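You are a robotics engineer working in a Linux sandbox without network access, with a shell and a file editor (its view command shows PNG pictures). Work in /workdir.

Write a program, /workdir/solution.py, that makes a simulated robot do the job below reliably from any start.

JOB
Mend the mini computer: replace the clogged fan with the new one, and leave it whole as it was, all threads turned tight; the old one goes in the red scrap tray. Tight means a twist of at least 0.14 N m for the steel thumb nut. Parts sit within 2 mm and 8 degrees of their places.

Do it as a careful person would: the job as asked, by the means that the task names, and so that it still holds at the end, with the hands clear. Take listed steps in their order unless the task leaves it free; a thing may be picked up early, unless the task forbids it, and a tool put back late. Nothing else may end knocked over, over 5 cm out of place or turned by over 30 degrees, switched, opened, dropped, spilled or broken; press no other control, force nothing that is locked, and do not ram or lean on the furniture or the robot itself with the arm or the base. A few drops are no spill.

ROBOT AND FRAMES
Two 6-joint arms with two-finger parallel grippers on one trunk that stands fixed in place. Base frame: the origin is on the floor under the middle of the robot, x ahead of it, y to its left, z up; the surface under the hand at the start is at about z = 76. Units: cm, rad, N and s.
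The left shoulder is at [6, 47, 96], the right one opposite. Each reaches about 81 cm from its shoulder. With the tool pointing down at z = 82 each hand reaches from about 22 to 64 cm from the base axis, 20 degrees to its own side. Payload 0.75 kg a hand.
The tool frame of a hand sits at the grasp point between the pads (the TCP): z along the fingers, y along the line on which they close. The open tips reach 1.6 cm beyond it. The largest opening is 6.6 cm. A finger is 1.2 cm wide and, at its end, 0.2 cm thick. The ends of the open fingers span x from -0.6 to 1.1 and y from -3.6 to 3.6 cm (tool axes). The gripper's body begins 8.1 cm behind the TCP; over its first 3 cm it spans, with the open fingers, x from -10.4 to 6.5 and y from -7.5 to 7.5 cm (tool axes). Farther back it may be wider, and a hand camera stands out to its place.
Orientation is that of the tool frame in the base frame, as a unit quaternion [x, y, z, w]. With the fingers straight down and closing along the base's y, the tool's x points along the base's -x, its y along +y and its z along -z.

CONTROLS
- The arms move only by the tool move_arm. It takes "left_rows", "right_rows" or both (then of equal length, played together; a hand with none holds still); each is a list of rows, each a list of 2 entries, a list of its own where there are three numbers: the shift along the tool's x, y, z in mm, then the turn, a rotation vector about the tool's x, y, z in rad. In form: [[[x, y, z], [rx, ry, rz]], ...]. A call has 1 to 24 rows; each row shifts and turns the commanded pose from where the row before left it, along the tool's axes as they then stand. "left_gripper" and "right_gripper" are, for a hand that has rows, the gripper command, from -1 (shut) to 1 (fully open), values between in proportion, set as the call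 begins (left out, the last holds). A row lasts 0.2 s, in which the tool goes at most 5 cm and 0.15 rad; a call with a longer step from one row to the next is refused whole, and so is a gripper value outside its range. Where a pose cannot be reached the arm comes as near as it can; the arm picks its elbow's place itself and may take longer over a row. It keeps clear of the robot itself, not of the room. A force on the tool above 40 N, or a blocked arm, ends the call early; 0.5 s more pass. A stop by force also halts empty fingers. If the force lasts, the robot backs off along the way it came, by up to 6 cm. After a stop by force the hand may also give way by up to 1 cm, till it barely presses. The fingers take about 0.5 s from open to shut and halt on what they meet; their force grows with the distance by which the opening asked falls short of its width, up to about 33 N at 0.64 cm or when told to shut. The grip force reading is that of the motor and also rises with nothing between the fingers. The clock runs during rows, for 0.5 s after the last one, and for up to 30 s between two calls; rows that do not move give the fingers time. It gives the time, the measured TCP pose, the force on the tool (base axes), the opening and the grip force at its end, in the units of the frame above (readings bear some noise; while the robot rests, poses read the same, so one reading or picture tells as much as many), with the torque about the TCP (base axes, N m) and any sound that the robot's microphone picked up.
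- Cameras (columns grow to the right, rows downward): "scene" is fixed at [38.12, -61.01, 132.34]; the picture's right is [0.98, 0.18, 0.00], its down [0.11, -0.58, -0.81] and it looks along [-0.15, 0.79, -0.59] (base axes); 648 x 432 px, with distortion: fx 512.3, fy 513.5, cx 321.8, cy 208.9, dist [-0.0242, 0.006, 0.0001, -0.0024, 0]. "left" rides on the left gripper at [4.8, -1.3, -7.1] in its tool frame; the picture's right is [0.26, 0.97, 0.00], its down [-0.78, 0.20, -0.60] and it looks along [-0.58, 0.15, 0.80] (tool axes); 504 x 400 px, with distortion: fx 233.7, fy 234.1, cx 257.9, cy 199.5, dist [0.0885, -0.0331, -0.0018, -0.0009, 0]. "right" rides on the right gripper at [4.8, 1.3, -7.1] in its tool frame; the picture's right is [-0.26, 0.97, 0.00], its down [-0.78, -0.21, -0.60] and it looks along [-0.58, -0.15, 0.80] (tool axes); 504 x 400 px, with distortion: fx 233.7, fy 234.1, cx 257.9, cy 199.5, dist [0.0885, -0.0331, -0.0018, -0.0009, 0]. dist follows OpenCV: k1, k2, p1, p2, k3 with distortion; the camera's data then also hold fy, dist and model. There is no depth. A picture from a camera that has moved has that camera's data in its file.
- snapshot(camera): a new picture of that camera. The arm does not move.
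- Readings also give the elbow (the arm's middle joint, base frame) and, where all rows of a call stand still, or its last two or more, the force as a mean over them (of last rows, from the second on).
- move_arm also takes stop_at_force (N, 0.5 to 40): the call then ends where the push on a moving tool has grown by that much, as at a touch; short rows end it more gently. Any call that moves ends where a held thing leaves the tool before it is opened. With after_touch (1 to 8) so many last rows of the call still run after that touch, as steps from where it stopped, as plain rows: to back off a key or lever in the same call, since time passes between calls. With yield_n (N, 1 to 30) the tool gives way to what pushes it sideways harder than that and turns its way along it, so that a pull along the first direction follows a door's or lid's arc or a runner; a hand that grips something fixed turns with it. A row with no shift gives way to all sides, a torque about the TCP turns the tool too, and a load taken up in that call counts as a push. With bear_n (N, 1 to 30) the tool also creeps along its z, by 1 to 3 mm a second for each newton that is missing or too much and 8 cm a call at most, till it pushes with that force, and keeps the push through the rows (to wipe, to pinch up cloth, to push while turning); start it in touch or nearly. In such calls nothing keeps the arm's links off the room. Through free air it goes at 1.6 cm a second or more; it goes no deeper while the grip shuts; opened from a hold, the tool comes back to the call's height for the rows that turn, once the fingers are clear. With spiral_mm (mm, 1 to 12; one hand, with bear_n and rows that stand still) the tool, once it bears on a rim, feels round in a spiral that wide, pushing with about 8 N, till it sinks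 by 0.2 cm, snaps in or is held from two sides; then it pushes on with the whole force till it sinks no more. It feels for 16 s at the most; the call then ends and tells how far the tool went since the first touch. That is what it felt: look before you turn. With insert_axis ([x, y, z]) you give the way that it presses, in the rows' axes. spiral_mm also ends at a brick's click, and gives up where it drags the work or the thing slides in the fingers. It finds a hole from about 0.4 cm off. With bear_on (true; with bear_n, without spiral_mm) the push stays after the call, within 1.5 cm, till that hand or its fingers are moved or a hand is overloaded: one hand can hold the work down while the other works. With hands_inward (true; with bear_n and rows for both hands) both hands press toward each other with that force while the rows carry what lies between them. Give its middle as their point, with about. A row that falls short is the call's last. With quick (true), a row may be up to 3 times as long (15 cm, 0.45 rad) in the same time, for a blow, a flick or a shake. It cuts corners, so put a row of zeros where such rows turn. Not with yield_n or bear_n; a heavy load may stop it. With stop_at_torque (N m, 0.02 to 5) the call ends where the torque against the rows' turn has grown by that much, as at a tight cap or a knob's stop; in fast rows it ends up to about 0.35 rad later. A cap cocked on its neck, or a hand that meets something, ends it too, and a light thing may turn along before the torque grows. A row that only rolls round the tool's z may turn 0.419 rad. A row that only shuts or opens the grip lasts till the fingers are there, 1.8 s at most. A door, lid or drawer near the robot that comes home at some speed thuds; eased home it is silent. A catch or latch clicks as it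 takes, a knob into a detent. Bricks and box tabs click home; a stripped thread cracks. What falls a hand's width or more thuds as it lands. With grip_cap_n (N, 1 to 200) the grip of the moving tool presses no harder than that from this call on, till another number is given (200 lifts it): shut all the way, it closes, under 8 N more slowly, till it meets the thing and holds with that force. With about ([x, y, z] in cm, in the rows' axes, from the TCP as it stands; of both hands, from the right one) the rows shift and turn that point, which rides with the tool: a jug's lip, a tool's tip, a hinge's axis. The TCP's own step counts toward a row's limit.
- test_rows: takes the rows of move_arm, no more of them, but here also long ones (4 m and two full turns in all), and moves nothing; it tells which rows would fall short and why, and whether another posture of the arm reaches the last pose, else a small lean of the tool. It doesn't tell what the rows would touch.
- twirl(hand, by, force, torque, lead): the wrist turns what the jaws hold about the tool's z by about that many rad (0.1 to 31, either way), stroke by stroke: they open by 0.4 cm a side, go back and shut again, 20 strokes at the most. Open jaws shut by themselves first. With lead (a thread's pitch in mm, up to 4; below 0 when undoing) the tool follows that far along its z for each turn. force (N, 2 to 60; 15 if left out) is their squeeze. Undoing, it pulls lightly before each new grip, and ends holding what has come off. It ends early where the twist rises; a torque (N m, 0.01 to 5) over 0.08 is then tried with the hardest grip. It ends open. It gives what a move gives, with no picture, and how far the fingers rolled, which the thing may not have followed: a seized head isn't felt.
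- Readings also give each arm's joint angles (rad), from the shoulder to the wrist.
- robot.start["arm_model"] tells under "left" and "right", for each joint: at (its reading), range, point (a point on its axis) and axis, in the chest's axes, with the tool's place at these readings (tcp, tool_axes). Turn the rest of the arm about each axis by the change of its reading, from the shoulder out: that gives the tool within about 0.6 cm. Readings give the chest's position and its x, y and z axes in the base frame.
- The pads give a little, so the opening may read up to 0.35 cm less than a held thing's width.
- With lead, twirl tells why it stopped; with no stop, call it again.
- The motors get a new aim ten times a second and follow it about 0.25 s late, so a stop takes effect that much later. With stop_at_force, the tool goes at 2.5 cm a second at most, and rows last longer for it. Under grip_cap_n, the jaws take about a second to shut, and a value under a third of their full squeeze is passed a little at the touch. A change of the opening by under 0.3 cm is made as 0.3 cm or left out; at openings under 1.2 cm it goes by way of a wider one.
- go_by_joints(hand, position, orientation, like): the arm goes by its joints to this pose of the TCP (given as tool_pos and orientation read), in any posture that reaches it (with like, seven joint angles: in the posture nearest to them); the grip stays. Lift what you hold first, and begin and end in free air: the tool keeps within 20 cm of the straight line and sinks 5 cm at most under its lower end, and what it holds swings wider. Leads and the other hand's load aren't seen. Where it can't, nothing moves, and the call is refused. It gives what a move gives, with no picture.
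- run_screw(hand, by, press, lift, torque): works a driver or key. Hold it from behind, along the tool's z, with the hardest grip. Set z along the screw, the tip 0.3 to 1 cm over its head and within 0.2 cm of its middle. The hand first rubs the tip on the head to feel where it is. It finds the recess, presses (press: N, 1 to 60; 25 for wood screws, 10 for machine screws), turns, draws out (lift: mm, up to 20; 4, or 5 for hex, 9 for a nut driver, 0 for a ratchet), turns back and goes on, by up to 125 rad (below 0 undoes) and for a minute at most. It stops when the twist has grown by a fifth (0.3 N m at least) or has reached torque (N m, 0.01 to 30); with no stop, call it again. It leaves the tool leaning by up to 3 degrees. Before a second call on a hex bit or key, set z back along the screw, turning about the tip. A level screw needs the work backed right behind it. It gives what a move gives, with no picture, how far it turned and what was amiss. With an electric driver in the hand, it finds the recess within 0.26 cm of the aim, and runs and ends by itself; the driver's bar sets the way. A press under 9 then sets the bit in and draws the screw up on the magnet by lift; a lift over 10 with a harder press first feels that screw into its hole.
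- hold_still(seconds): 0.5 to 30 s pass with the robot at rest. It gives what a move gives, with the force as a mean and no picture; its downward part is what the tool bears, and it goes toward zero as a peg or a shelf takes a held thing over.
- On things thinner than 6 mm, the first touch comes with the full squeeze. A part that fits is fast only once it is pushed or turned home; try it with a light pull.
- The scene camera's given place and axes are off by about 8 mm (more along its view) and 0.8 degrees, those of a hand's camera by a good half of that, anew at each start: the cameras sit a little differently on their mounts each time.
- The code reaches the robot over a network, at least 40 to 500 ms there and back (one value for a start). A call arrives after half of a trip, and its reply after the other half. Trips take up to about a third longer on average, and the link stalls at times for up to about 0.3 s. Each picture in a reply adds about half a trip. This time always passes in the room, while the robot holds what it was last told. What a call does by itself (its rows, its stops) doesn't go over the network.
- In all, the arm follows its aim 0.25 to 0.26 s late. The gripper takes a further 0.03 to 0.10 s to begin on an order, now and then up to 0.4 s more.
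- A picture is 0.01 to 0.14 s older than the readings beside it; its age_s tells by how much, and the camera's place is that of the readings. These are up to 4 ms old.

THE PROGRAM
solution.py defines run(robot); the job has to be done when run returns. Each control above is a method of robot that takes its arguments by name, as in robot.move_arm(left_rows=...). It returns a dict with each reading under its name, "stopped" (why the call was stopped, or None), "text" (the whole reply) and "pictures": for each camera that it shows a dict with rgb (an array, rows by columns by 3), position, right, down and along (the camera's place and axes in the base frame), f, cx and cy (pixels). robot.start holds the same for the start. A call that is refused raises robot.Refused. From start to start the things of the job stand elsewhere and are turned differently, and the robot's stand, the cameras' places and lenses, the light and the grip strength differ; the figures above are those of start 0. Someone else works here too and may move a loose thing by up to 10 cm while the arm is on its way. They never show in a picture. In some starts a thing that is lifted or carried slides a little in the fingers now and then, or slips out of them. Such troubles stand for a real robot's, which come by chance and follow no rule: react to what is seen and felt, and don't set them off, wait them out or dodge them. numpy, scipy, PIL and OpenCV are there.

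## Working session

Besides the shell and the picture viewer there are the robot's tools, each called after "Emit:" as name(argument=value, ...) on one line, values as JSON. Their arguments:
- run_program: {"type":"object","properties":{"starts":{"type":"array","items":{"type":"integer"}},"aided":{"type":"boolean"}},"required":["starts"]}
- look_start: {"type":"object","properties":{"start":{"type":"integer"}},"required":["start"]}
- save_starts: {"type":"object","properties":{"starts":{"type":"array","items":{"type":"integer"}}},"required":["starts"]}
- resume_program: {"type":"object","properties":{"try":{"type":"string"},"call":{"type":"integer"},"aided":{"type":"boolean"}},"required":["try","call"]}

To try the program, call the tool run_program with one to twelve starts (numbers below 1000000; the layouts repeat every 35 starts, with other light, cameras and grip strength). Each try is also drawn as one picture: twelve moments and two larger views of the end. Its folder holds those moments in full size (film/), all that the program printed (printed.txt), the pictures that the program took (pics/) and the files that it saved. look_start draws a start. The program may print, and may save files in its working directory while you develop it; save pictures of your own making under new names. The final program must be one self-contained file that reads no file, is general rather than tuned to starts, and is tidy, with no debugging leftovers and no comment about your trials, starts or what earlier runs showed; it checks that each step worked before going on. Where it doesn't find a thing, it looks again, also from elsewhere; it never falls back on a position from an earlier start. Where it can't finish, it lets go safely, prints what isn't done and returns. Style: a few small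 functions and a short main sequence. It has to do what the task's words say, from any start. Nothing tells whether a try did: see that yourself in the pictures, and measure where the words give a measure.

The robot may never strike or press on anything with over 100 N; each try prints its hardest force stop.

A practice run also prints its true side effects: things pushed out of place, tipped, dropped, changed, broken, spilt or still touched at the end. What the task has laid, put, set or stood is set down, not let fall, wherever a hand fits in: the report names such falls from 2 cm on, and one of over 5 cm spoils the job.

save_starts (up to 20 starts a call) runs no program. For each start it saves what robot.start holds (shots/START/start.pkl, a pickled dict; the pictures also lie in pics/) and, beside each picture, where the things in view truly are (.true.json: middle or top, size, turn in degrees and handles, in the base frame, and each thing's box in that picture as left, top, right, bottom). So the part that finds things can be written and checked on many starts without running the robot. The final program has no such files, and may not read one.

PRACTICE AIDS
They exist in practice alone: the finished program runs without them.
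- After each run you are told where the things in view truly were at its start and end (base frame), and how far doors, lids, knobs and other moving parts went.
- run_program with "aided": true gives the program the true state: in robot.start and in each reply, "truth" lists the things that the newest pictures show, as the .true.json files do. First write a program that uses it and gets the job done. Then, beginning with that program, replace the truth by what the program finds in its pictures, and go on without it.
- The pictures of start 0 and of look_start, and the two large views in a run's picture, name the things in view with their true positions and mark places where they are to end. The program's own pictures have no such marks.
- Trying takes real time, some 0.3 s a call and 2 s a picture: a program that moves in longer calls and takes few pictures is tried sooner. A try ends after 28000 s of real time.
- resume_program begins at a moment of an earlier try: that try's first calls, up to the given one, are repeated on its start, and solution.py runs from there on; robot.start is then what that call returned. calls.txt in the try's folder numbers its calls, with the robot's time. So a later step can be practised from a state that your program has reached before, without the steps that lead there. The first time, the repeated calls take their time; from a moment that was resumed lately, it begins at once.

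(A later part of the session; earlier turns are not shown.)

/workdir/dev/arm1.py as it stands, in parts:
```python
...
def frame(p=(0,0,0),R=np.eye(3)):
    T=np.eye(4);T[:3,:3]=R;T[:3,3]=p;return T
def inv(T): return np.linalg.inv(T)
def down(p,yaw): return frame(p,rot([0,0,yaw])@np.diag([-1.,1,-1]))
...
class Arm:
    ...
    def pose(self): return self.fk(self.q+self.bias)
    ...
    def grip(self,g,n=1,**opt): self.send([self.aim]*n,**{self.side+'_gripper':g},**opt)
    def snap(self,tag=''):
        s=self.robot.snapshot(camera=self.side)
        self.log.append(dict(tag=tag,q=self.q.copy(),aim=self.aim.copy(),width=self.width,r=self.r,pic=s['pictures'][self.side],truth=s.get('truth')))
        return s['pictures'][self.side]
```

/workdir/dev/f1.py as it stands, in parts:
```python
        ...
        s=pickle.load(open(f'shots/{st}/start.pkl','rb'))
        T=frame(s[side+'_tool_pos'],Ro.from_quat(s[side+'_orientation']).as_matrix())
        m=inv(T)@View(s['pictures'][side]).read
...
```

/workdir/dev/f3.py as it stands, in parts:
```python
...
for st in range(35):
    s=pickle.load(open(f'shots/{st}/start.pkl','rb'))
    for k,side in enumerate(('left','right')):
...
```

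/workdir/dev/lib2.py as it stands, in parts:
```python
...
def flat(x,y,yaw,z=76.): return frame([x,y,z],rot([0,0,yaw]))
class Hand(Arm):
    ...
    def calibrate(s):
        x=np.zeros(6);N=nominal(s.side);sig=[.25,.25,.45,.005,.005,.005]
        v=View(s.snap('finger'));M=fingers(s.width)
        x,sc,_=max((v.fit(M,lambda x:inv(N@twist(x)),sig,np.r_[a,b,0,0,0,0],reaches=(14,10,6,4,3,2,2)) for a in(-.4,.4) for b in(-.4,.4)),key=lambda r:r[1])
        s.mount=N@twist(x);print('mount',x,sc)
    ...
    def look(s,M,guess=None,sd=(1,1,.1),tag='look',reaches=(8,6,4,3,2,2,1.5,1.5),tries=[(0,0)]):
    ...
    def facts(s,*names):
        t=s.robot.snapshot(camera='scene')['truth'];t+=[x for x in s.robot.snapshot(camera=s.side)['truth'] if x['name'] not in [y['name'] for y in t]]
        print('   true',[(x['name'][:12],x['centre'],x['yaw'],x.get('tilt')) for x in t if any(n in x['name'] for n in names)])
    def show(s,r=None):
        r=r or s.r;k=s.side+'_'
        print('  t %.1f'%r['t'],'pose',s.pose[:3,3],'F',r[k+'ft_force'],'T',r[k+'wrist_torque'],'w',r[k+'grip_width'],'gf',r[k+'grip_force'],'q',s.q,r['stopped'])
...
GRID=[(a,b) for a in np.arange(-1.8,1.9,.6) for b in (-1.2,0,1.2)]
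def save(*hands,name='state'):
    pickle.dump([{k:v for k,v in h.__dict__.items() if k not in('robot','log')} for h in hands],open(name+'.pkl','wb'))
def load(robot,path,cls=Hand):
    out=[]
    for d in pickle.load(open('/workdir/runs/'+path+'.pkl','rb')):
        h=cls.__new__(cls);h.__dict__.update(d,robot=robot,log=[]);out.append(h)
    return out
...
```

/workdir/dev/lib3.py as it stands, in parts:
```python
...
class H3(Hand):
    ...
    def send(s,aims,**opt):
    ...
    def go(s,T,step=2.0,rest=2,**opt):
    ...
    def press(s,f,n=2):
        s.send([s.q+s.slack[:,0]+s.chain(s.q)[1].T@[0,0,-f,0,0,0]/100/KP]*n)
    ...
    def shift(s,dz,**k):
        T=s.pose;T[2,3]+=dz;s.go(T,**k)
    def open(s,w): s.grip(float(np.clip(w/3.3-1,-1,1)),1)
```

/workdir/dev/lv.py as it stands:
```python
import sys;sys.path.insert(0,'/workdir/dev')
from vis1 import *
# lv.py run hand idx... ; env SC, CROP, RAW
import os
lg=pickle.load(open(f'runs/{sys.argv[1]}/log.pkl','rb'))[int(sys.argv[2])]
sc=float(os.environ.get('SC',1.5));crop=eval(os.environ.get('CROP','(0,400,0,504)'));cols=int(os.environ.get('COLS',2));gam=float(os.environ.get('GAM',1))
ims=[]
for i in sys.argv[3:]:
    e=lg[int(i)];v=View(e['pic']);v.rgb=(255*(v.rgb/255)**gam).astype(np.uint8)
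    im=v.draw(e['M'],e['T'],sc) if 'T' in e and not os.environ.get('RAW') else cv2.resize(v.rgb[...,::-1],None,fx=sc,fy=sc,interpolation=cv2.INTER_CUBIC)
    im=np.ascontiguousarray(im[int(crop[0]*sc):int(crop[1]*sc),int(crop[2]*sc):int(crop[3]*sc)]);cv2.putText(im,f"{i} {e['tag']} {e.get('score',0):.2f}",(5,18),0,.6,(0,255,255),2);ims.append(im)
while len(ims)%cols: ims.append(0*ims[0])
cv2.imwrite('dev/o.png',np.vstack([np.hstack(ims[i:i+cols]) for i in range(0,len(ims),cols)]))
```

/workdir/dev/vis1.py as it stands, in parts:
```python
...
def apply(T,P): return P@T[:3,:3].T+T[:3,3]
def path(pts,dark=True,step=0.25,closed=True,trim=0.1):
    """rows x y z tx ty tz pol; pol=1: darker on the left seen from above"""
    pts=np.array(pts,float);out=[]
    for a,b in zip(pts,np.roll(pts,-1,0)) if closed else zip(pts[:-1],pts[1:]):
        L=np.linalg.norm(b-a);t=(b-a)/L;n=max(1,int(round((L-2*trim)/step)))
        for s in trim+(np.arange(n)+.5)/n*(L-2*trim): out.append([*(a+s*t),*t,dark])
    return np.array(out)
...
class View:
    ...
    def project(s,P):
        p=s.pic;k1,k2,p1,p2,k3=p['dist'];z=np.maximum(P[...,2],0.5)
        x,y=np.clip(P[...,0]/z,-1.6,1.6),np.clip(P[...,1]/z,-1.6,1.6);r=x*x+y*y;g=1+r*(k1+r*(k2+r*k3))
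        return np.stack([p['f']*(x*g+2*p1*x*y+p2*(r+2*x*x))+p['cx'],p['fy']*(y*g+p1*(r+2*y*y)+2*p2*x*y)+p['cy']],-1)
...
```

View /workdir/dev/o.png

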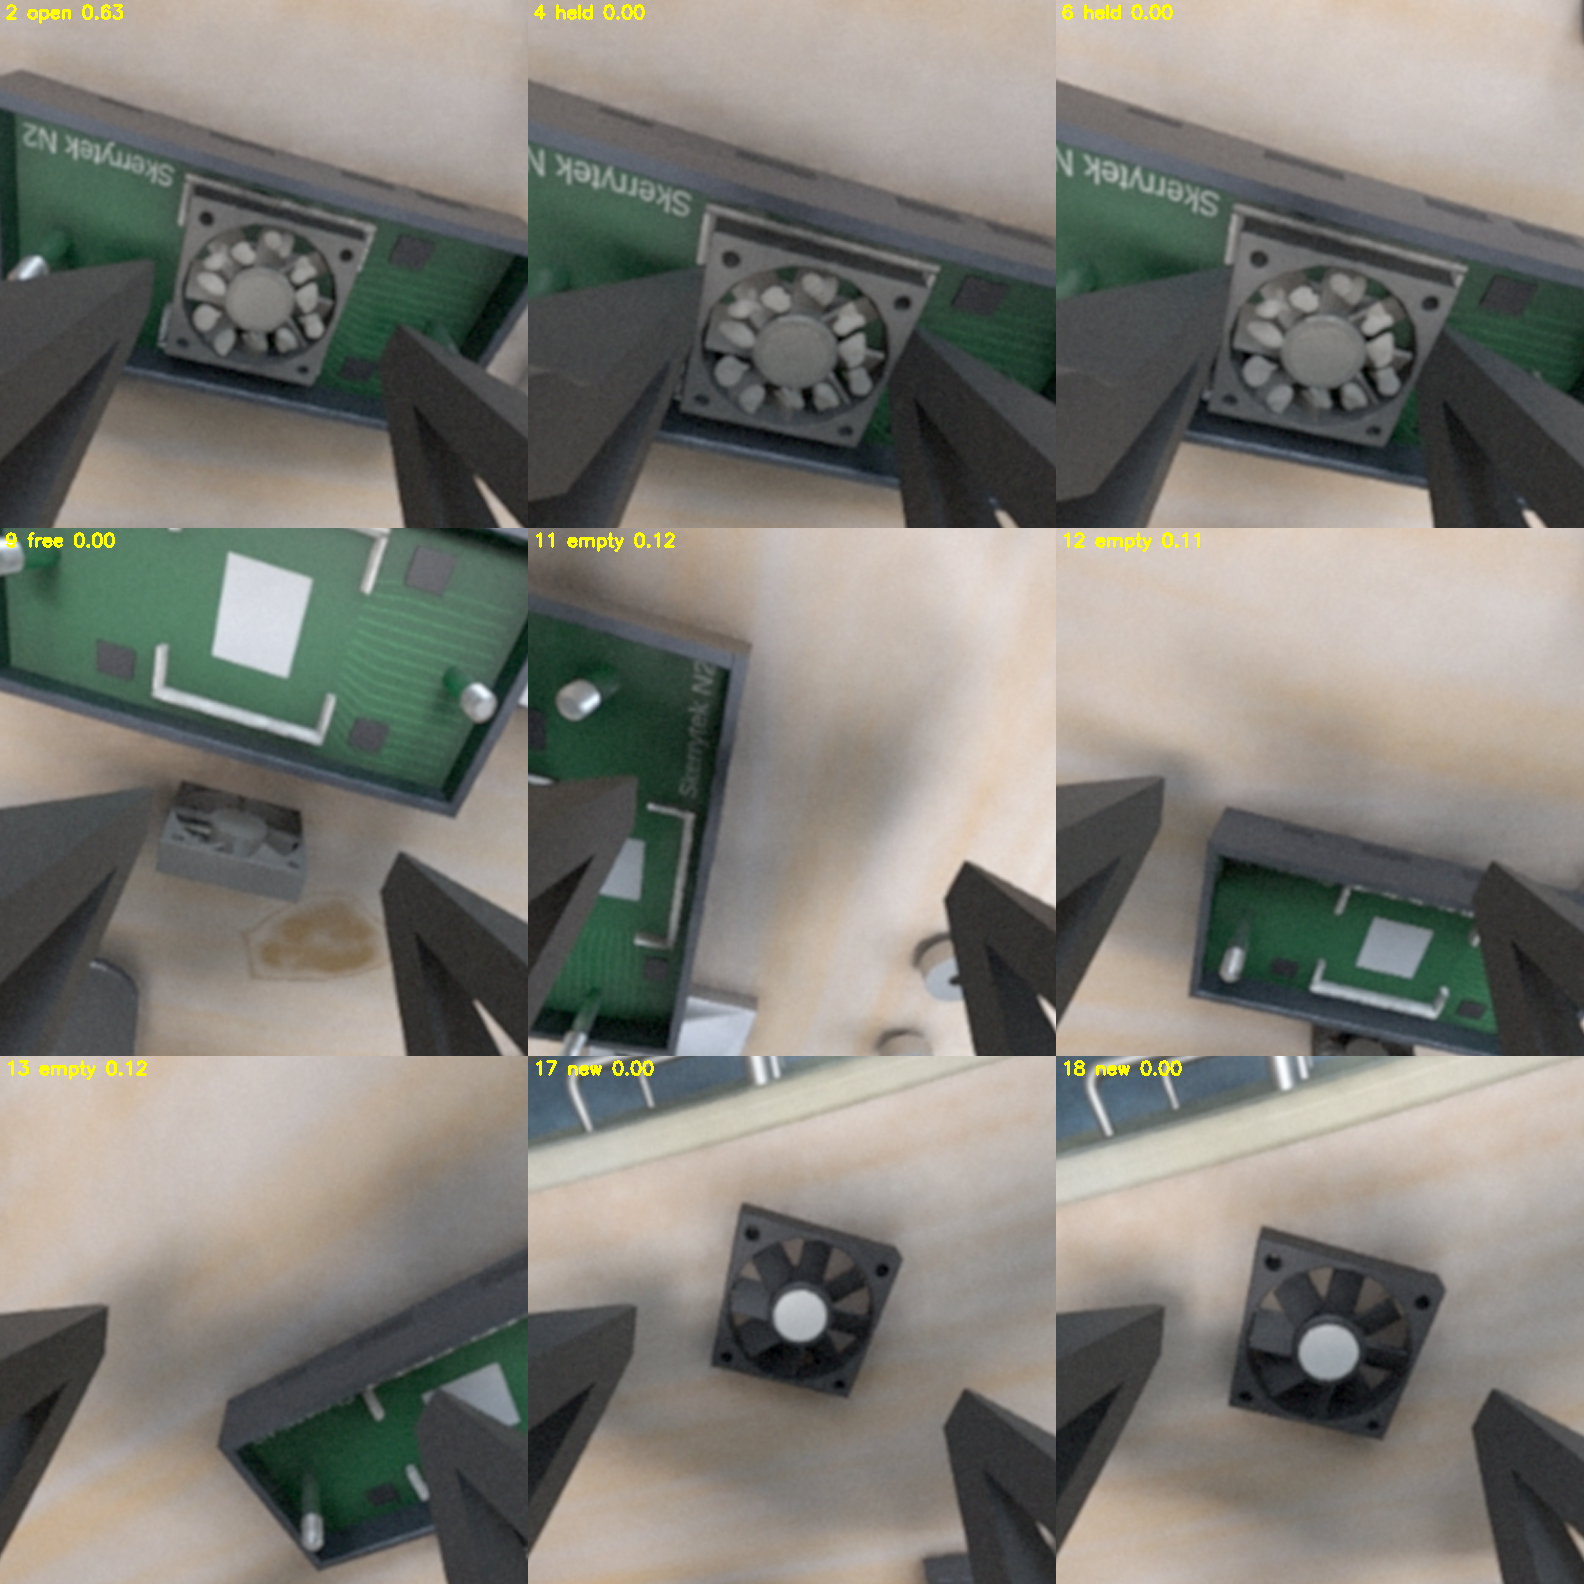

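```bash
cd /workdir; cat > solution.py <<'E'
import sys
sys.path.insert(0,'/workdir/dev')
from lib3 import *
OPEN=np.vstack([box(0,0,2.5,6.1,2.9,0),box(0,0,2.5,5.85,2.65,1)])
def run(robot):
    L,R=load(robot,'013_start0/state',H3);a=L
    try:
        def fan(z): return down(apply(flat(*a.thing),np.array([0,-.38,z])),a.thing[2]+np.pi/2)
        a.open(4.9)
        for z in(8,6,6):
            a.go(fan(z));a.look(OPEN,sd=(.1,.1,.01),tag='open')
        a.go(fan(3.3));a.snap('low');a.show()
        a.grip(-1,1);save(L,R);a.send([a.aim]*8);a.show()
        a.shift(1.,step=.3);a.facts('clog','case')
        for i in range(4):
            a.send([a.aim]*20);print(a.r['t'],a.r['left_mean force']);a.facts('clog','case')
        P=a.pose
        for ax in(0,1,2):
            for amp in(.05,.1):
                for sg in(1,-1,0):
                    a.go(P@frame([0,0,1.5])@frame(R=rot(np.eye(3)[ax]*amp*sg))@frame([0,0,-1.5]))
                print(ax,amp);a.facts('clog','case')
    finally:
        pickle.dump([L.log,R.log],open('log.pkl','wb'))
E
```

```text
(no output)
```

Emit:
resume_program(try="013_start0", call=215, aided=true)

```text
start 0: the program ran to its end; ended at 453 s after 56 calls; force stops 0; side effects: mc old fan is still touched; picture: runs/015_start0/film.png
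truly, at the start (base frame, cm): mini computer case middle [44.2, 10.8, 78.1], turned -102.0 degrees; vented lid middle [44.2, 10.8, 78.9], turned -102.0 degrees; new fan middle [34.3, 5.3, 76.5], turned 152.0 degrees; steel thumb nut middle [45.2, 15.5, 80.0], turned -102.0 degrees; steel thumb nut middle [43.2, 6.2, 80.0], turned -102.0 degrees; clogged fan middle [44.2, 10.8, 77.9], turned -102.0 degrees; red scrap tray top [39.0, -14.7, 76.4], turned -72.0 degrees; red scrap tray middle [39.0, -14.7, 77.1], turned -72.0 degrees; empty white reel middle [53.5, -9.5, 77.2], turned -70.0 degrees; kitchen scale tare button middle [62.4, -2.5, 77.9], slid to -0.0 (shut 0.0, open 0.2); mug middle [63.0, -17.0, 80.7], turned -120.0 degrees; top desk drawer middle [48.5, -1.9, 61.8], slid to 0.0 (shut 0.0, open 36.0); soldering iron middle [66.1, 34.4, 79.9], turned -90.0 degrees; kitchen scale middle [71.0, 3.0, 76.9], turned -90.0 degrees
truly, at the end (base frame, cm): mini computer case middle [43.6, 10.5, 78.1], turned -94.0 degrees; vented lid middle [46.8, 25.3, 76.4], turned -94.0 degrees; new fan middle [34.3, 5.3, 76.5], turned 152.0 degrees; steel thumb nut middle [36.6, 21.1, 76.6], turned -177.0 degrees; steel thumb nut middle [36.7, 16.1, 76.6], turned 175.0 degrees; clogged fan middle [43.8, 10.5, 79.1], turned -94.0 degrees; red scrap tray top [39.0, -14.7, 76.4], turned -72.0 degrees; empty white reel middle [53.5, -9.5, 77.2], turned -70.0 degrees; top desk drawer middle [48.5, -1.9, 61.8], slid to 0.0 (shut 0.0, open 36.0); kitchen scale tare button middle [62.4, -2.5, 77.9], slid to -0.0 (shut 0.0, open 0.2); red scrap tray middle [39.0, -14.7, 77.1], turned -72.0 degrees; kitchen scale middle [71.0, 3.0, 76.9], turned -90.0 degrees; soldering iron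 middle [66.1, 34.4, 79.9], turned -90.0 degrees; mug middle [63.0, -17.0, 80.7], turned -120.0 degrees; soldering iron rest middle [66.0, 36.0, 78.3], turned -90.0 degrees; soldering iron lead middle [77.3, 21.6, 76.6]
truly, parts that move: kitchen scale tare button slides from 0 (shut) to 2 (open) mm: -0 at the start, -0 to -0 on the way, -0 at the end; top desk drawer slides from 0 (shut) to 360 (open) mm: 0 at the start, 0 to 0 on the way, 0 at the end
 look open score 0.68 bias [-15.   3. -10.  77. -45.  76.] thing [44.52  9.74 -1.63] rel [-0.04 -0.24  7.86]
 look open score 0.65 bias [-15.   5. -11.  77. -44.  76.] thing [44.51  9.72 -1.63] rel [-0.04 -0.27  6.03]
 look open score 0.66 bias [-16.   6. -12.  77. -44.  76.] thing [44.46  9.72 -1.63] rel [-0.07 -0.35  6.02]
  t 379.1 pose [44.17  9.8  79.22] F [1.0, -0.2, -0.7] T [-0.06, -0.02, -0.01] w 4.9 gf 0.0 q [ 0.79  0.82  1.19 -0.08  1.18  0.64] None
  t 383.8 pose [44.19  9.78 79.31] F [0.8, -0.9, -0.5] T [-0.06, -0.05, -0.02] w 4.38 gf 32.8 q [ 0.79  0.82  1.19 -0.08  1.18  0.64] None
   !! ['heard: pop']
   true [('mini compute', [43.6, 10.5, 78.1], -94.0, 0), ('clogged fan', [43.6, 10.6, 78.8], -94.0, 0)]
392.8 [-0.59, 0.51, -1.71]
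   true [('mini compute', [43.6, 10.5, 78.1], -94.0, 0), ('clogged fan', [43.7, 10.5, 78.9], -94.0, 0)]
399.0 [-0.02, -0.16, -1.33]
   true [('mini compute', [43.6, 10.5, 78.1], -94.0, 0), ('clogged fan', [43.7, 10.5, 78.9], -94.0, 0)]
405.2 [0.37, -0.42, -0.97]
   true [('mini compute', [43.6, 10.5, 78.1], -94.0, 0), ('clogged fan', [43.7, 10.5, 79.0], -94.0, 0)]
411.4 [0.64, -0.62, -0.83]
   true [('mini compute', [43.6, 10.5, 78.1], -94.0, 0), ('clogged fan', [43.7, 10.5, 79.0], -94.0, 0)]
0 0.05
   true [('mini compute', [43.6, 10.5, 78.1], -94.0, 0), ('clogged fan', [43.8, 10.5, 79.0], -94.0, 0)]
0 0.1
   true [('mini compute', [43.6, 10.5, 78.1], -94.0, 0), ('clogged fan', [43.8, 10.5, 78.9], -94.0, 0)]
1 0.05
   true [('mini compute', [43.6, 10.5, 78.1], -94.0, 0), ('clogged fan', [43.8, 10.5, 79.1], -94.0, 0)]
1 0.1
   true [('mini compute', [43.6, 10.5, 78.1], -94.0, 0), ('clogged fan', [43.7, 10.5, 79.1], -94.0, 0)]
2 0.05
   true [('mini compute', [43.6, 10.5, 78.1], -94.0, 0), ('clogged fan', [43.8, 10.4, 79.1], -94.0, 0)]
2 0.1
   true [('mini compute', [43.6, 10.5, 78.1], -94.0, 0), ('clogged fan', [43.8, 10.5, 79.1], -94.0, 0)]
```

```bash
cd /workdir; sed -n 222,228p runs/015_start0/calls.txt
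```

```text
222 376.9 s snapshot
223 379.1 s move_arm
224 379.6 s snapshot
225 381.2 s move_arm
226 383.8 s move_arm
227 386.4 s move_arm
228 386.9 s snapshot
```

```bash
cd /workdir; sed -i 's/\[0,-.38,z\]/[0,.38,z]/' solution.py
```

```text
(no output)
```

Emit:
resume_program(try="013_start0", call=215, aided=true)

```text
start 0: the program ran to its end; ended at 453 s after 56 calls; force stops 0; side effects: mc old fan is still touched; picture: runs/016_start0/film.png
truly, at the start (base frame, cm): mini computer case middle [44.2, 10.8, 78.1], turned -102.0 degrees; vented lid middle [44.2, 10.8, 78.9], turned -102.0 degrees; new fan middle [34.3, 5.3, 76.5], turned 152.0 degrees; steel thumb nut middle [45.2, 15.5, 80.0], turned -102.0 degrees; steel thumb nut middle [43.2, 6.2, 80.0], turned -102.0 degrees; clogged fan middle [44.2, 10.8, 77.9], turned -102.0 degrees; red scrap tray top [39.0, -14.7, 76.4], turned -72.0 degrees; red scrap tray middle [39.0, -14.7, 77.1], turned -72.0 degrees; empty white reel middle [53.5, -9.5, 77.2], turned -70.0 degrees; kitchen scale tare button middle [62.4, -2.5, 77.9], slid to -0.0 (shut 0.0, open 0.2); mug middle [63.0, -17.0, 80.7], turned -120.0 degrees; top desk drawer middle [48.5, -1.9, 61.8], slid to 0.0 (shut 0.0, open 36.0); soldering iron middle [66.1, 34.4, 79.9], turned -90.0 degrees; kitchen scale middle [71.0, 3.0, 76.9], turned -90.0 degrees
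truly, at the end (base frame, cm): mini computer case middle [43.6, 10.5, 79.0], turned -94.0 degrees; vented lid middle [46.8, 25.3, 76.4], turned -94.0 degrees; new fan middle [34.3, 5.3, 76.5], turned 152.0 degrees; steel thumb nut middle [36.6, 21.1, 76.6], turned -177.0 degrees; steel thumb nut middle [36.7, 16.1, 76.6], turned 175.0 degrees; clogged fan middle [43.6, 10.5, 78.7], turned -94.0 degrees; red scrap tray top [39.0, -14.7, 76.4], turned -72.0 degrees; empty white reel middle [53.5, -9.5, 77.2], turned -70.0 degrees; kitchen scale tare button middle [62.4, -2.5, 77.9], slid to -0.0 (shut 0.0, open 0.2); top desk drawer middle [48.5, -1.9, 61.8], slid to 0.0 (shut 0.0, open 36.0); red scrap tray middle [39.0, -14.7, 77.1], turned -72.0 degrees; kitchen scale middle [71.0, 3.0, 76.9], turned -90.0 degrees; soldering iron middle [66.1, 34.4, 79.9], turned -90.0 degrees; mug middle [63.0, -17.0, 80.7], turned -120.0 degrees; soldering iron rest middle [66.0, 36.0, 78.3], turned -90.0 degrees; soldering iron lead middle [77.3, 21.6, 76.6]
truly, parts that move: kitchen scale tare button slides from 0 (shut) to 2 (open) mm: -0 at the start, -0 to -0 on the way, -0 at the end; top desk drawer slides from 0 (shut) to 360 (open) mm: 0 at the start, 0 to 0 on the way, 0 at the end
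 look open score 0.64 bias [-15.   2.  -9.  77. -45.  79.] thing [44.5   9.74 -1.63] rel [0.07 0.49 7.83]
 look open score 0.64 bias [-15.   3.  -9.  77. -46.  79.] thing [44.49  9.73 -1.63] rel [-0.11  0.4   6.11]
 look open score 0.61 bias [-15.   4.  -9.  77. -45.  79.] thing [44.5   9.72 -1.63] rel [-0.05  0.34  6.07]
  t 379.2 pose [44.89  9.72 79.24] F [0.3, -0.5, -1.3] T [-0.07, -0.09, 0.03] w 4.9 gf 0.0 q [ 0.78  0.85  1.15 -0.08  1.2   0.62] None
  t 383.8 pose [44.88  9.76 79.24] F [-0.2, -0.2, -0.4] T [0.01, -0.06, -0.02] w 3.88 gf 32.9 q [ 0.78  0.85  1.15 -0.08  1.2   0.62] None
   true [('mini compute', [43.4, 10.7, 78.5], -94.0, 1), ('clogged fan', [43.4, 10.7, 78.3], -94.0, 1)]
392.8 [-0.82, 1.08, -4.05]
   true [('mini compute', [43.5, 10.6, 78.6], -94.0, 1), ('clogged fan', [43.5, 10.6, 78.4], -94.0, 1)]
398.9 [-0.05, 0.19, -3.64]
   true [('mini compute', [43.5, 10.6, 78.7], -94.0, 1), ('clogged fan', [43.5, 10.6, 78.5], -94.0, 1)]
405.1 [0.63, -0.27, -3.52]
   true [('mini compute', [43.5, 10.6, 78.8], -94.0, 1), ('clogged fan', [43.5, 10.6, 78.6], -94.0, 1)]
411.4 [0.48, -0.49, -3.21]
   true [('mini compute', [43.5, 10.6, 78.8], -94.0, 1), ('clogged fan', [43.5, 10.6, 78.6], -94.0, 1)]
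0 0.05
   true [('mini compute', [43.5, 10.6, 78.8], -94.0, 1), ('clogged fan', [43.5, 10.6, 78.6], -94.0, 1)]
0 0.1
   true [('mini compute', [43.6, 10.7, 78.8], -94.0, 0), ('clogged fan', [43.6, 10.7, 78.6], -94.0, 0)]
1 0.05
   true [('mini compute', [43.5, 10.6, 78.8], -94.0, 0), ('clogged fan', [43.5, 10.6, 78.6], -94.0, 0)]
1 0.1
   true [('mini compute', [43.7, 10.6, 79.1], -94.0, 1), ('clogged fan', [43.7, 10.6, 78.8], -94.0, 1)]
2 0.05
   true [('mini compute', [43.6, 10.6, 78.9], -94.0, 1), ('clogged fan', [43.6, 10.6, 78.7], -94.0, 1)]
2 0.1
   true [('mini compute', [43.6, 10.6, 79.0], -94.0, 1), ('clogged fan', [43.6, 10.6, 78.7], -94.0, 1)]
```

```bash
cd /workdir; python - <<'E'
import pickle,cv2,numpy as np,sys
sys.path.insert(0,'dev')
from vis1 import *
ims=[]
for st in range(35):
    s=pickle.load(open(f'shots/{st}/start.pkl','rb'));v=View(s['pictures']['scene'])
    for side in('left','right'):
        p=np.array(s[side+'_tool_pos'])+[0,0,9];P=apply(inv(v.read),p);uv=v.project(P)
        if 90<uv[0]<550 and 80<uv[1]<350:
            d=p-v.read[:3,3];az=np.degrees(np.arctan2(d[1],d[0]));el=np.degrees(np.arctan2(d[2],np.hypot(*d[:2])))
            r=int(512*15/P[2]);c=cv2.getRectSubPix(v.rgb,(2*r,2*r),tuple(uv));c=(255*(c/255)**.55).astype(np.uint8)
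            c=cv2.resize(c[...,::-1],(380,380),interpolation=cv2.INTER_CUBIC);cv2.putText(c,f'{st}{side[0]} az{az:.0f} el{el:.0f}',(5,18),0,.6,(0,255,255),2);ims.append((az,c))
ims.sort(key=lambda x:x[0]);print(len(ims));ims=[ims[int(i)][1] for i in np.linspace(0,len(ims)-1,8)]
cv2.imwrite('dev/o.png',np.vstack([np.hstack(ims[:4]),np.hstack(ims[4:])]))
E
```

```text
30
```

View /workdir/dev/o.png

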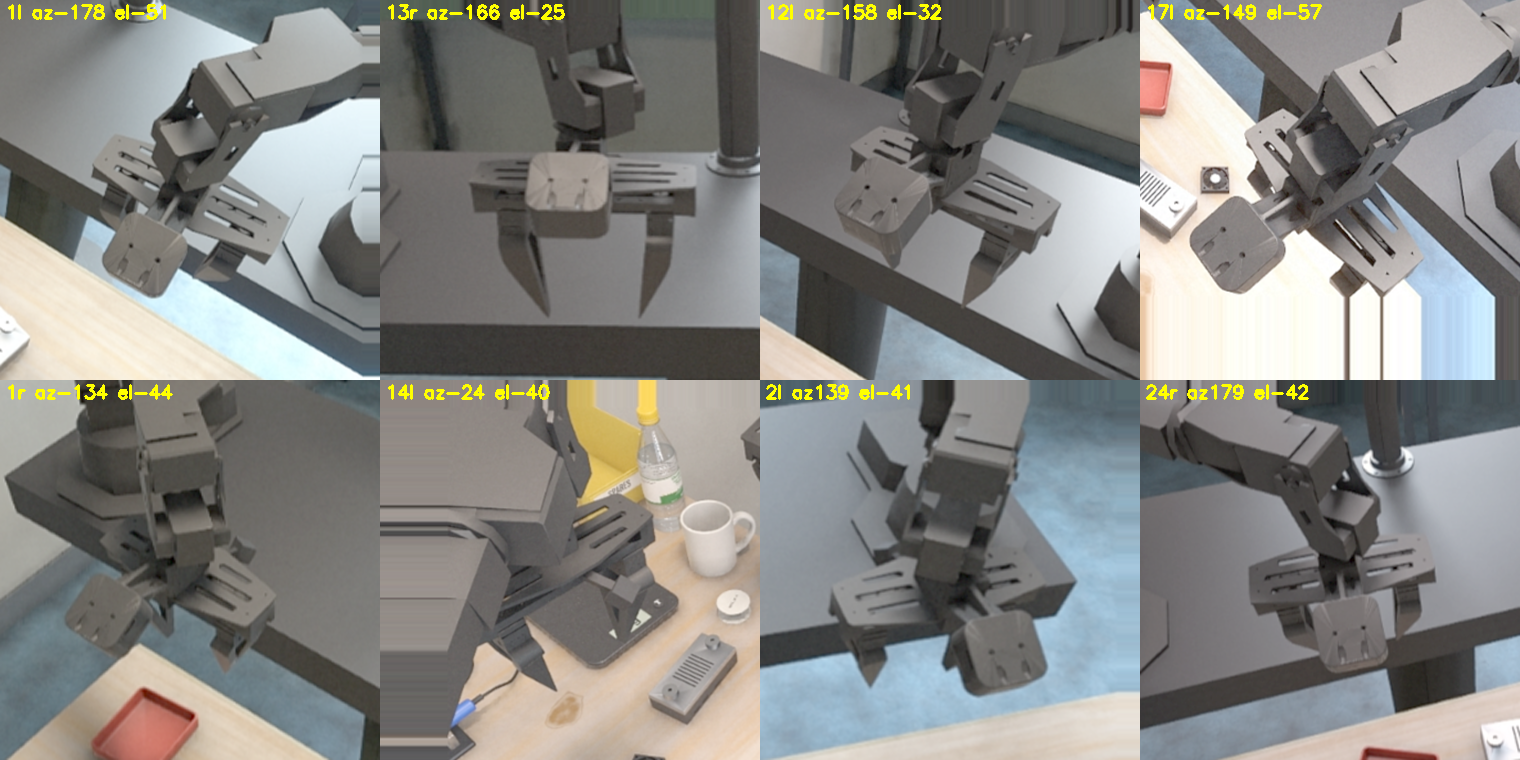

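```bash
cd /workdir; cat > solution.py <<'E'
import sys
sys.path.insert(0,'/workdir/dev')
from lib3 import *
OPEN=np.vstack([box(0,0,2.5,6.1,2.9,0),box(0,0,2.5,5.85,2.65,1)])
def tilted(tip,az,tilt,roll):
    R=rot([0,0,az])@rot([0,-tilt,0])@np.diag([-1.,1,-1])@rot([0,0,roll])
    return frame(tip,R)@frame([-.38,0,-1.6])
def run(robot):
    L,R=load(robot,'016_start0/state',H3);a=L
    try:
        R.calibrate()
        C=flat(*L.thing)
        R.go(down([40,-14,92],0))
        az=np.radians(70)
        def at(x,z,tilt=.95,roll=0): return tilted(apply(flat(*R.thing),np.array([x,0,z])),az,tilt,roll)
        R.thing=L.thing.copy()
        R.go(at(14,10));R.look(OPEN,L.thing,(1.5,1.5,.1),tries=GRID,reaches=(12,8,6,4,3,2,2,1.5));R.show()
        R.go(at(10,6));R.look(OPEN,sd=(.1,.1,.01),tries=GRID);R.show()
        R.go(at(8,4));R.look(OPEN,sd=(.1,.1,.01));R.show()
        R.open(0);R.go(at(5.6,3.5));R.look(OPEN,sd=(.1,.1,.01));R.show();print(R.pose[:3,3]-at(5.6,3.5)[:3,3])
        R.go(at(5.6,2.6));R.look(OPEN,sd=(.1,.1,.01));R.show()
        R.press(8);R.show();R.snap('press');R.facts('case')
        save(L,R)
        for f in(2,4,6,8,10,12,14):
            a.press(-f,4);print(f,a.r['left_mean force'],a.r['right_mean force'],a.pose[2,3]);a.facts('case','clog')
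    finally:
        pickle.dump([L.log,R.log],open('log.pkl','wb'))
E
```

```text
(no output)
```

Emit:
resume_program(try="016_start0", call=225, aided=true)

```text
start 0: the program ran to its end; ended at 428 s after 38 calls; force stops 0; side effects: mc case is still touched; mc old fan is still touched; picture: runs/017_start0/film.png
truly, at the start (base frame, cm): mini computer case middle [44.2, 10.8, 78.1], turned -102.0 degrees; vented lid middle [44.2, 10.8, 78.9], turned -102.0 degrees; new fan middle [34.3, 5.3, 76.5], turned 152.0 degrees; steel thumb nut middle [45.2, 15.5, 80.0], turned -102.0 degrees; steel thumb nut middle [43.2, 6.2, 80.0], turned -102.0 degrees; clogged fan middle [44.2, 10.8, 77.9], turned -102.0 degrees; red scrap tray top [39.0, -14.7, 76.4], turned -72.0 degrees; red scrap tray middle [39.0, -14.7, 77.1], turned -72.0 degrees; empty white reel middle [53.5, -9.5, 77.2], turned -70.0 degrees; kitchen scale tare button middle [62.4, -2.5, 77.9], slid to -0.0 (shut 0.0, open 0.2); mug middle [63.0, -17.0, 80.7], turned -120.0 degrees; top desk drawer middle [48.5, -1.9, 61.8], slid to 0.0 (shut 0.0, open 36.0); soldering iron middle [66.1, 34.4, 79.9], turned -90.0 degrees; kitchen scale middle [71.0, 3.0, 76.9], turned -90.0 degrees
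truly, at the end (base frame, cm): mini computer case middle [43.8, 10.4, 78.1], turned -95.0 degrees; vented lid middle [46.8, 25.3, 76.4], turned -94.0 degrees; new fan middle [34.3, 5.3, 76.5], turned 152.0 degrees; steel thumb nut middle [36.6, 21.1, 76.6], turned -177.0 degrees; steel thumb nut middle [36.7, 16.1, 76.6], turned 175.0 degrees; clogged fan middle [45.1, 9.5, 80.1], turned -94.0 degrees; red scrap tray top [39.0, -14.7, 76.4], turned -72.0 degrees; empty white reel middle [53.5, -9.5, 77.2], turned -70.0 degrees; red scrap tray middle [39.0, -14.7, 77.1], turned -72.0 degrees; top desk drawer middle [48.5, -1.9, 61.8], slid to 0.0 (shut 0.0, open 36.0); kitchen scale tare button middle [62.4, -2.5, 77.9], slid to -0.0 (shut 0.0, open 0.2); kitchen scale middle [71.0, 3.0, 76.9], turned -90.0 degrees; soldering iron middle [66.1, 34.4, 79.9], turned -90.0 degrees; mug middle [63.0, -17.0, 80.7], turned -120.0 degrees; soldering iron rest middle [66.0, 36.0, 78.3], turned -90.0 degrees; soldering iron lead middle [77.3, 21.6, 76.6]
truly, parts that move: kitchen scale tare button slides from 0 (shut) to 2 (open) mm: -0 at the start, -0 to -0 on the way, -0 at the end; top desk drawer slides from 0 (shut) to 360 (open) mm: 0 at the start, 0 to 0 on the way, 0 at the end
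 11.66]
  t 389.1 pose [44.09 -6.19 87.66] F [-2.0, -1.4, -0.9] T [-0.08, -0.03, -0.14] w 6.61 gf 0.1 q [ 0.7   0.5   1.83  1.72  0.43 -2.05] None
 look look score 0.31 bias [-42. -17.  19. -24.   7.  -6.] thing [43.71 10.98 -1.67] rel [11.3   0.65  7.09]
  t 392.8 pose [43.23 -0.33 83.09] F [0.0, -0.1, 1.4] T [-0.07, -0.04, 0.01] w 6.61 gf 0.0 q [ 0.82  0.69  1.66  1.85  0.36 -2.12] None
 look look score 0.22 bias [-42. -17.  18. -30.  12.  -6.] thing [43.64 10.98 -1.68] rel [ 9.1  -0.14  5.27]
  t 395.9 pose [42.53  1.96 81.27] F [-1.1, -1.5, 0.3] T [0.0, -0.02, -0.05] w 6.61 gf 0.1 q [ 0.87  0.76  1.6   1.95  0.33 -2.18] None
 look look score 0.20 bias [-41. -17.  19. -27.  11.  -8.] thing [43.67 10.99 -1.68] rel [ 6.73 -0.5   4.57]
  t 400.1 pose [42.43  4.36 80.57] F [-2.8, -2.2, 1.0] T [0.04, 0.0, -0.04] w 0.0 gf 25.6 q [ 0.9   0.81  1.51  1.9   0.29 -2.1 ] None
[-0.25 -0.05 -0.17]
 look look score 0.31 bias [-41. -16.  20. -28.  13. -10.] thing [43.59 10.98 -1.69] rel [6.48 0.02 4.37]
  t 402.6 pose [42.84  4.54 80.37] F [-0.2, -1.8, 2.2] T [0.11, 0.05, 0.18] w 0.0 gf 26.4 q [ 0.9   0.83  1.49  1.94  0.3  -2.14] None
   !! ['heard: pop']
  t 404.6 pose [42.79  4.56 80.34] F [1.8, 3.4, 6.8] T [0.11, 0.0, 0.24] w 0.0 gf 26.0 q [ 0.9   0.83  1.49  1.95  0.3  -2.16] None
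   true [('mini compute', [43.6, 10.5, 78.1], -94.0, 0)]
2 [5.19, -5.55, -0.52] [2.39, 3.54, 8.03] 79.3239097357039
   true [('mini compute', [43.6, 10.5, 78.1], -94.0, 0), ('clogged fan', [43.7, 10.5, 77.9], -94.0, 0)]
4 [-1.44, 1.22, -2.01] [1.66, 3.18, 8.32] 79.32387863329222
   true [('mini compute', [43.7, 10.5, 78.1], -94.0, 0), ('clogged fan', [43.7, 10.5, 78.0], -94.0, 0)]
6 [4.16, -4.13, -2.37] [1.24, 2.2, 8.33] 79.61651126385136
   true [('mini compute', [43.8, 10.4, 78.1], -95.0, 0), ('clogged fan', [43.8, 10.4, 78.2], -94.0, 0)]
8 [0.73, -1.17, -3.84] [1.01, 2.57, 8.18] 79.95744026388252
   true [('mini compute', [43.8, 10.4, 78.1], -95.0, 0), ('clogged fan', [44.1, 10.2, 78.5], -94.0, 1)]
10 [-0.84, 0.04, -4.88] [1.29, 2.36, 8.23] 80.13019138111966
   true [('mini compute', [43.8, 10.4, 78.2], -95.0, 0), ('clogged fan', [44.3, 10.1, 78.8], -94.0, 1)]
12 [1.55, -1.69, -4.52] [0.96, 2.58, 8.36] 80.52018155807384
   true [('mini compute', [43.8, 10.4, 78.1], -95.0, 0), ('clogged fan', [44.6, 9.8, 79.3], -94.0, 2)]
14 [-0.16, -0.62, -5.26] [0.76, 2.48, 8.03] 81.34773445801648
   true [('mini compute', [43.8, 10.4, 78.1], -95.0, 0), ('clogged fan', [45.0, 9.5, 80.0], -94.0, 3)]
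```

```bash
cd /workdir; cut -c1-220 runs/017_start0/printed.txt | head -16; SC=1.1 COLS=3 GAM=0.7 python dev/lv.py 017_start0 1 1 2 3 4 5 6; ls runs/017_start0/pics | grep scene | head -2; python -c "
import cv2,glob,numpy as np
a=cv2.imread('dev/o.png');b=cv2.imread(sorted(glob.glob('runs/017_start0/pics/*scene.png'))[-3]);b=cv2.resize((255*(b/255)**.6).astype('uint8'),None,fx=1.5,fy=1.5)
cv2.imwrite('dev/o.png',np.vstack([a,cv2.copyMakeBorder(b,0,0,0,a.shape[1]-b.shape[1],0)]))"
```

```text
mount [-0.08  0.    0.74  0.   -0.    0.  ] 0.9216670626510087
 look look score 0.29 bias [-23. -13.   7.  -6.  -7.  -2.] thing [44.38 11.37 -1.69] rel [17.46  1.86 11.66]
  t 389.1 pose [44.09 -6.19 87.66] F [-2.0, -1.4, -0.9] T [-0.08, -0.03, -0.14] w 6.61 gf 0.1 q [ 0.7   0.5   1.83  1.72  0.43 -2.05] None
 look look score 0.31 bias [-42. -17.  19. -24.   7.  -6.] thing [43.71 10.98 -1.67] rel [11.3   0.65  7.09]
  t 392.8 pose [43.23 -0.33 83.09] F [0.0, -0.1, 1.4] T [-0.07, -0.04, 0.01] w 6.61 gf 0.0 q [ 0.82  0.69  1.66  1.85  0.36 -2.12] None
 look look score 0.22 bias [-42. -17.  18. -30.  12.  -6.] thing [43.64 10.98 -1.68] rel [ 9.1  -0.14  5.27]
  t 395.9 pose [42.53  1.96 81.27] F [-1.1, -1.5, 0.3] T [0.0, -0.02, -0.05] w 6.61 gf 0.1 q [ 0.87  0.76  1.6   1.95  0.33 -2.18] None
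 look look score 0.20 bias [-41. -17.  19. -27.  11.  -8.] thing [43.67 10.99 -1.68] rel [ 6.73 -0.5   4.57]
  t 400.1 pose [42.43  4.36 80.57] F [-2.8, -2.2, 1.0] T [0.04, 0.0, -0.04] w 0.0 gf 25.6 q [ 0.9   0.81  1.51  1.9   0.29 -2.1 ] None
[-0.25 -0.05 -0.17]
 look look score 0.31 bias [-41. -16.  20. -28.  13. -10.] thing [43.59 10.98 -1.69] rel [6.48 0.02 4.37]
  t 402.6 pose [42.84  4.54 80.37] F [-0.2, -1.8, 2.2] T [0.11, 0.05, 0.18] w 0.0 gf 26.4 q [ 0.9   0.83  1.49  1.94  0.3  -2.14] None
   !! ['heard: pop']
  t 404.6 pose [42.79  4.56 80.34] F [1.8, 3.4, 6.8] T [0.11, 0.0, 0.24] w 0.0 gf 26.0 q [ 0.9   0.83  1.49  1.95  0.3  -2.16] None
   true [('mini compute', [43.6, 10.5, 78.1], -94.0, 0)]
2 [5.19, -5.55, -0.52] [2.39, 3.54, 8.03] 79.3239097357039
284_scene.json
284_scene.png
```

View /workdir/dev/o.png

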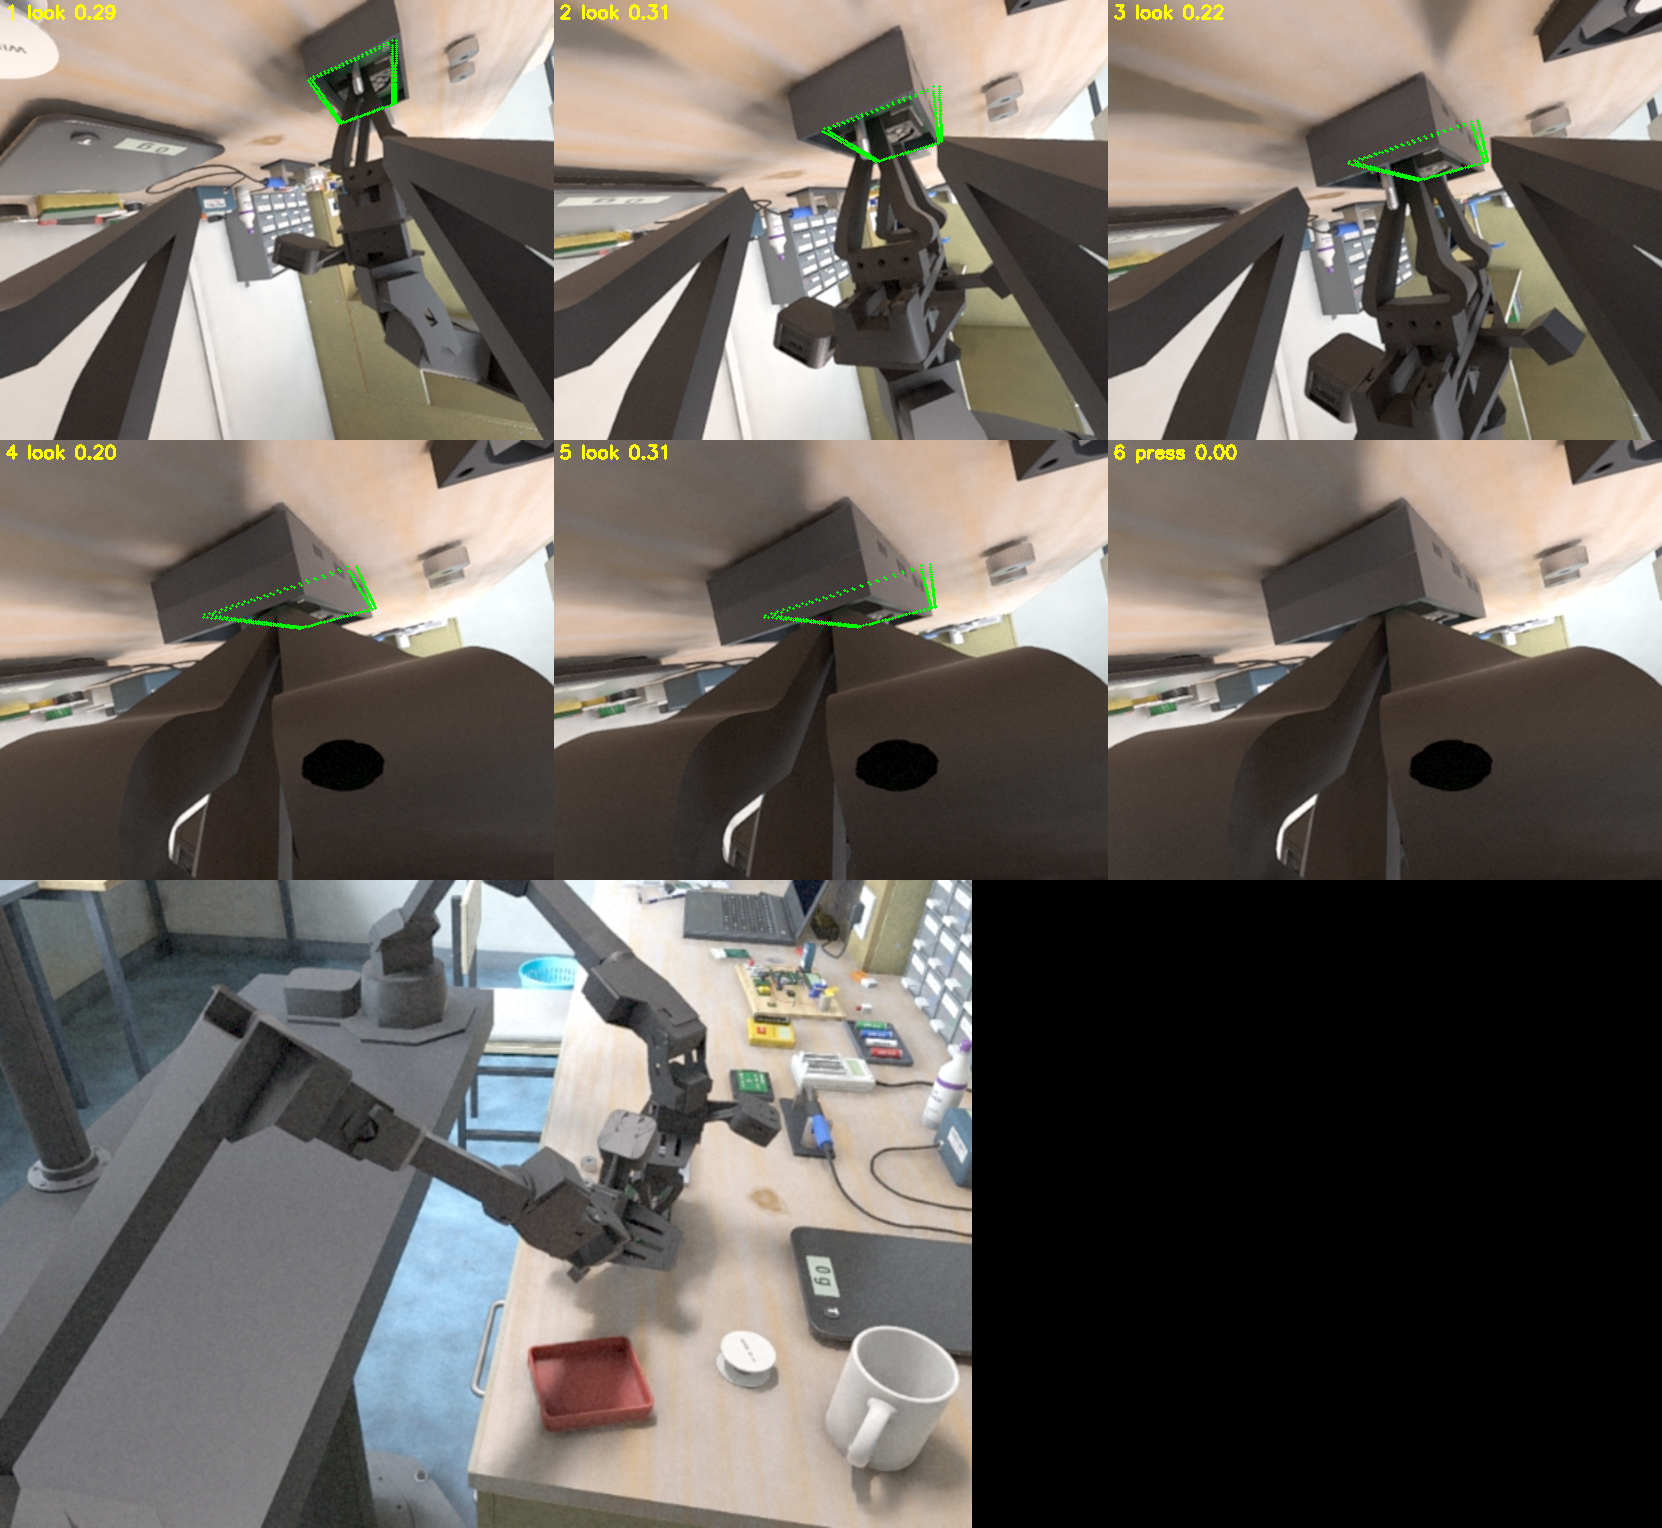

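```bash
cd /workdir; cat > solution.py <<'E'
import sys
sys.path.insert(0,'/workdir/dev')
from lib3 import *
OPEN=np.vstack([box(0,0,2.5,6.1,2.9,0),box(0,0,2.5,5.85,2.65,1)])
def run(robot):
    L,R=load(robot,'016_start0/state',H3);a=L
    try:
        P=a.pose
        def popped(): return 'pop' in a.r['text']
        def reseat():
            U=P.copy();U[2,3]+=.5;a.go(U);a.go(P,step=.2);a.facts('clog','case')
            for f in(2,4,6,8,10,12,15,18):
                a.press(f,4);print(' push',f,a.r['left_mean force'],a.pose[2,3].round(2))
                if 'click' in a.r['text']: break
            a.facts('clog','case');a.press(0)
        # lever about one end
        for ang in(.05,.1,.15,.2):
            piv=flat(*a.thing)@frame([6.1,0,0]);T=piv@frame(R=rot([0,ang,0]))@inv(piv)@P;T[2,3]-=.3
            a.go(T);print('lever',ang,a.r['left_ft_force'],a.r['left_wrist_torque']);a.facts('clog','case')
            if popped(): break
        was=popped();a.go(P)
        if was: reseat()
        for d in(.6,1.,1.5,2.,2.5):
            a.go(P);U=P.copy();U[2,3]+=d
            q=a.ik(U,a.q+a.bias)-a.bias;way=np.sign(q-a.q)
            a.send([q+a.slack[:,0]+way*a.slack[:,1]]*2);was=popped();print('tug',d,was);a.facts('clog','case')
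            if was: break
        reseat()
    finally:
        pickle.dump([L.log,R.log],open('log.pkl','wb'))
E
```

```text
(no output)
```

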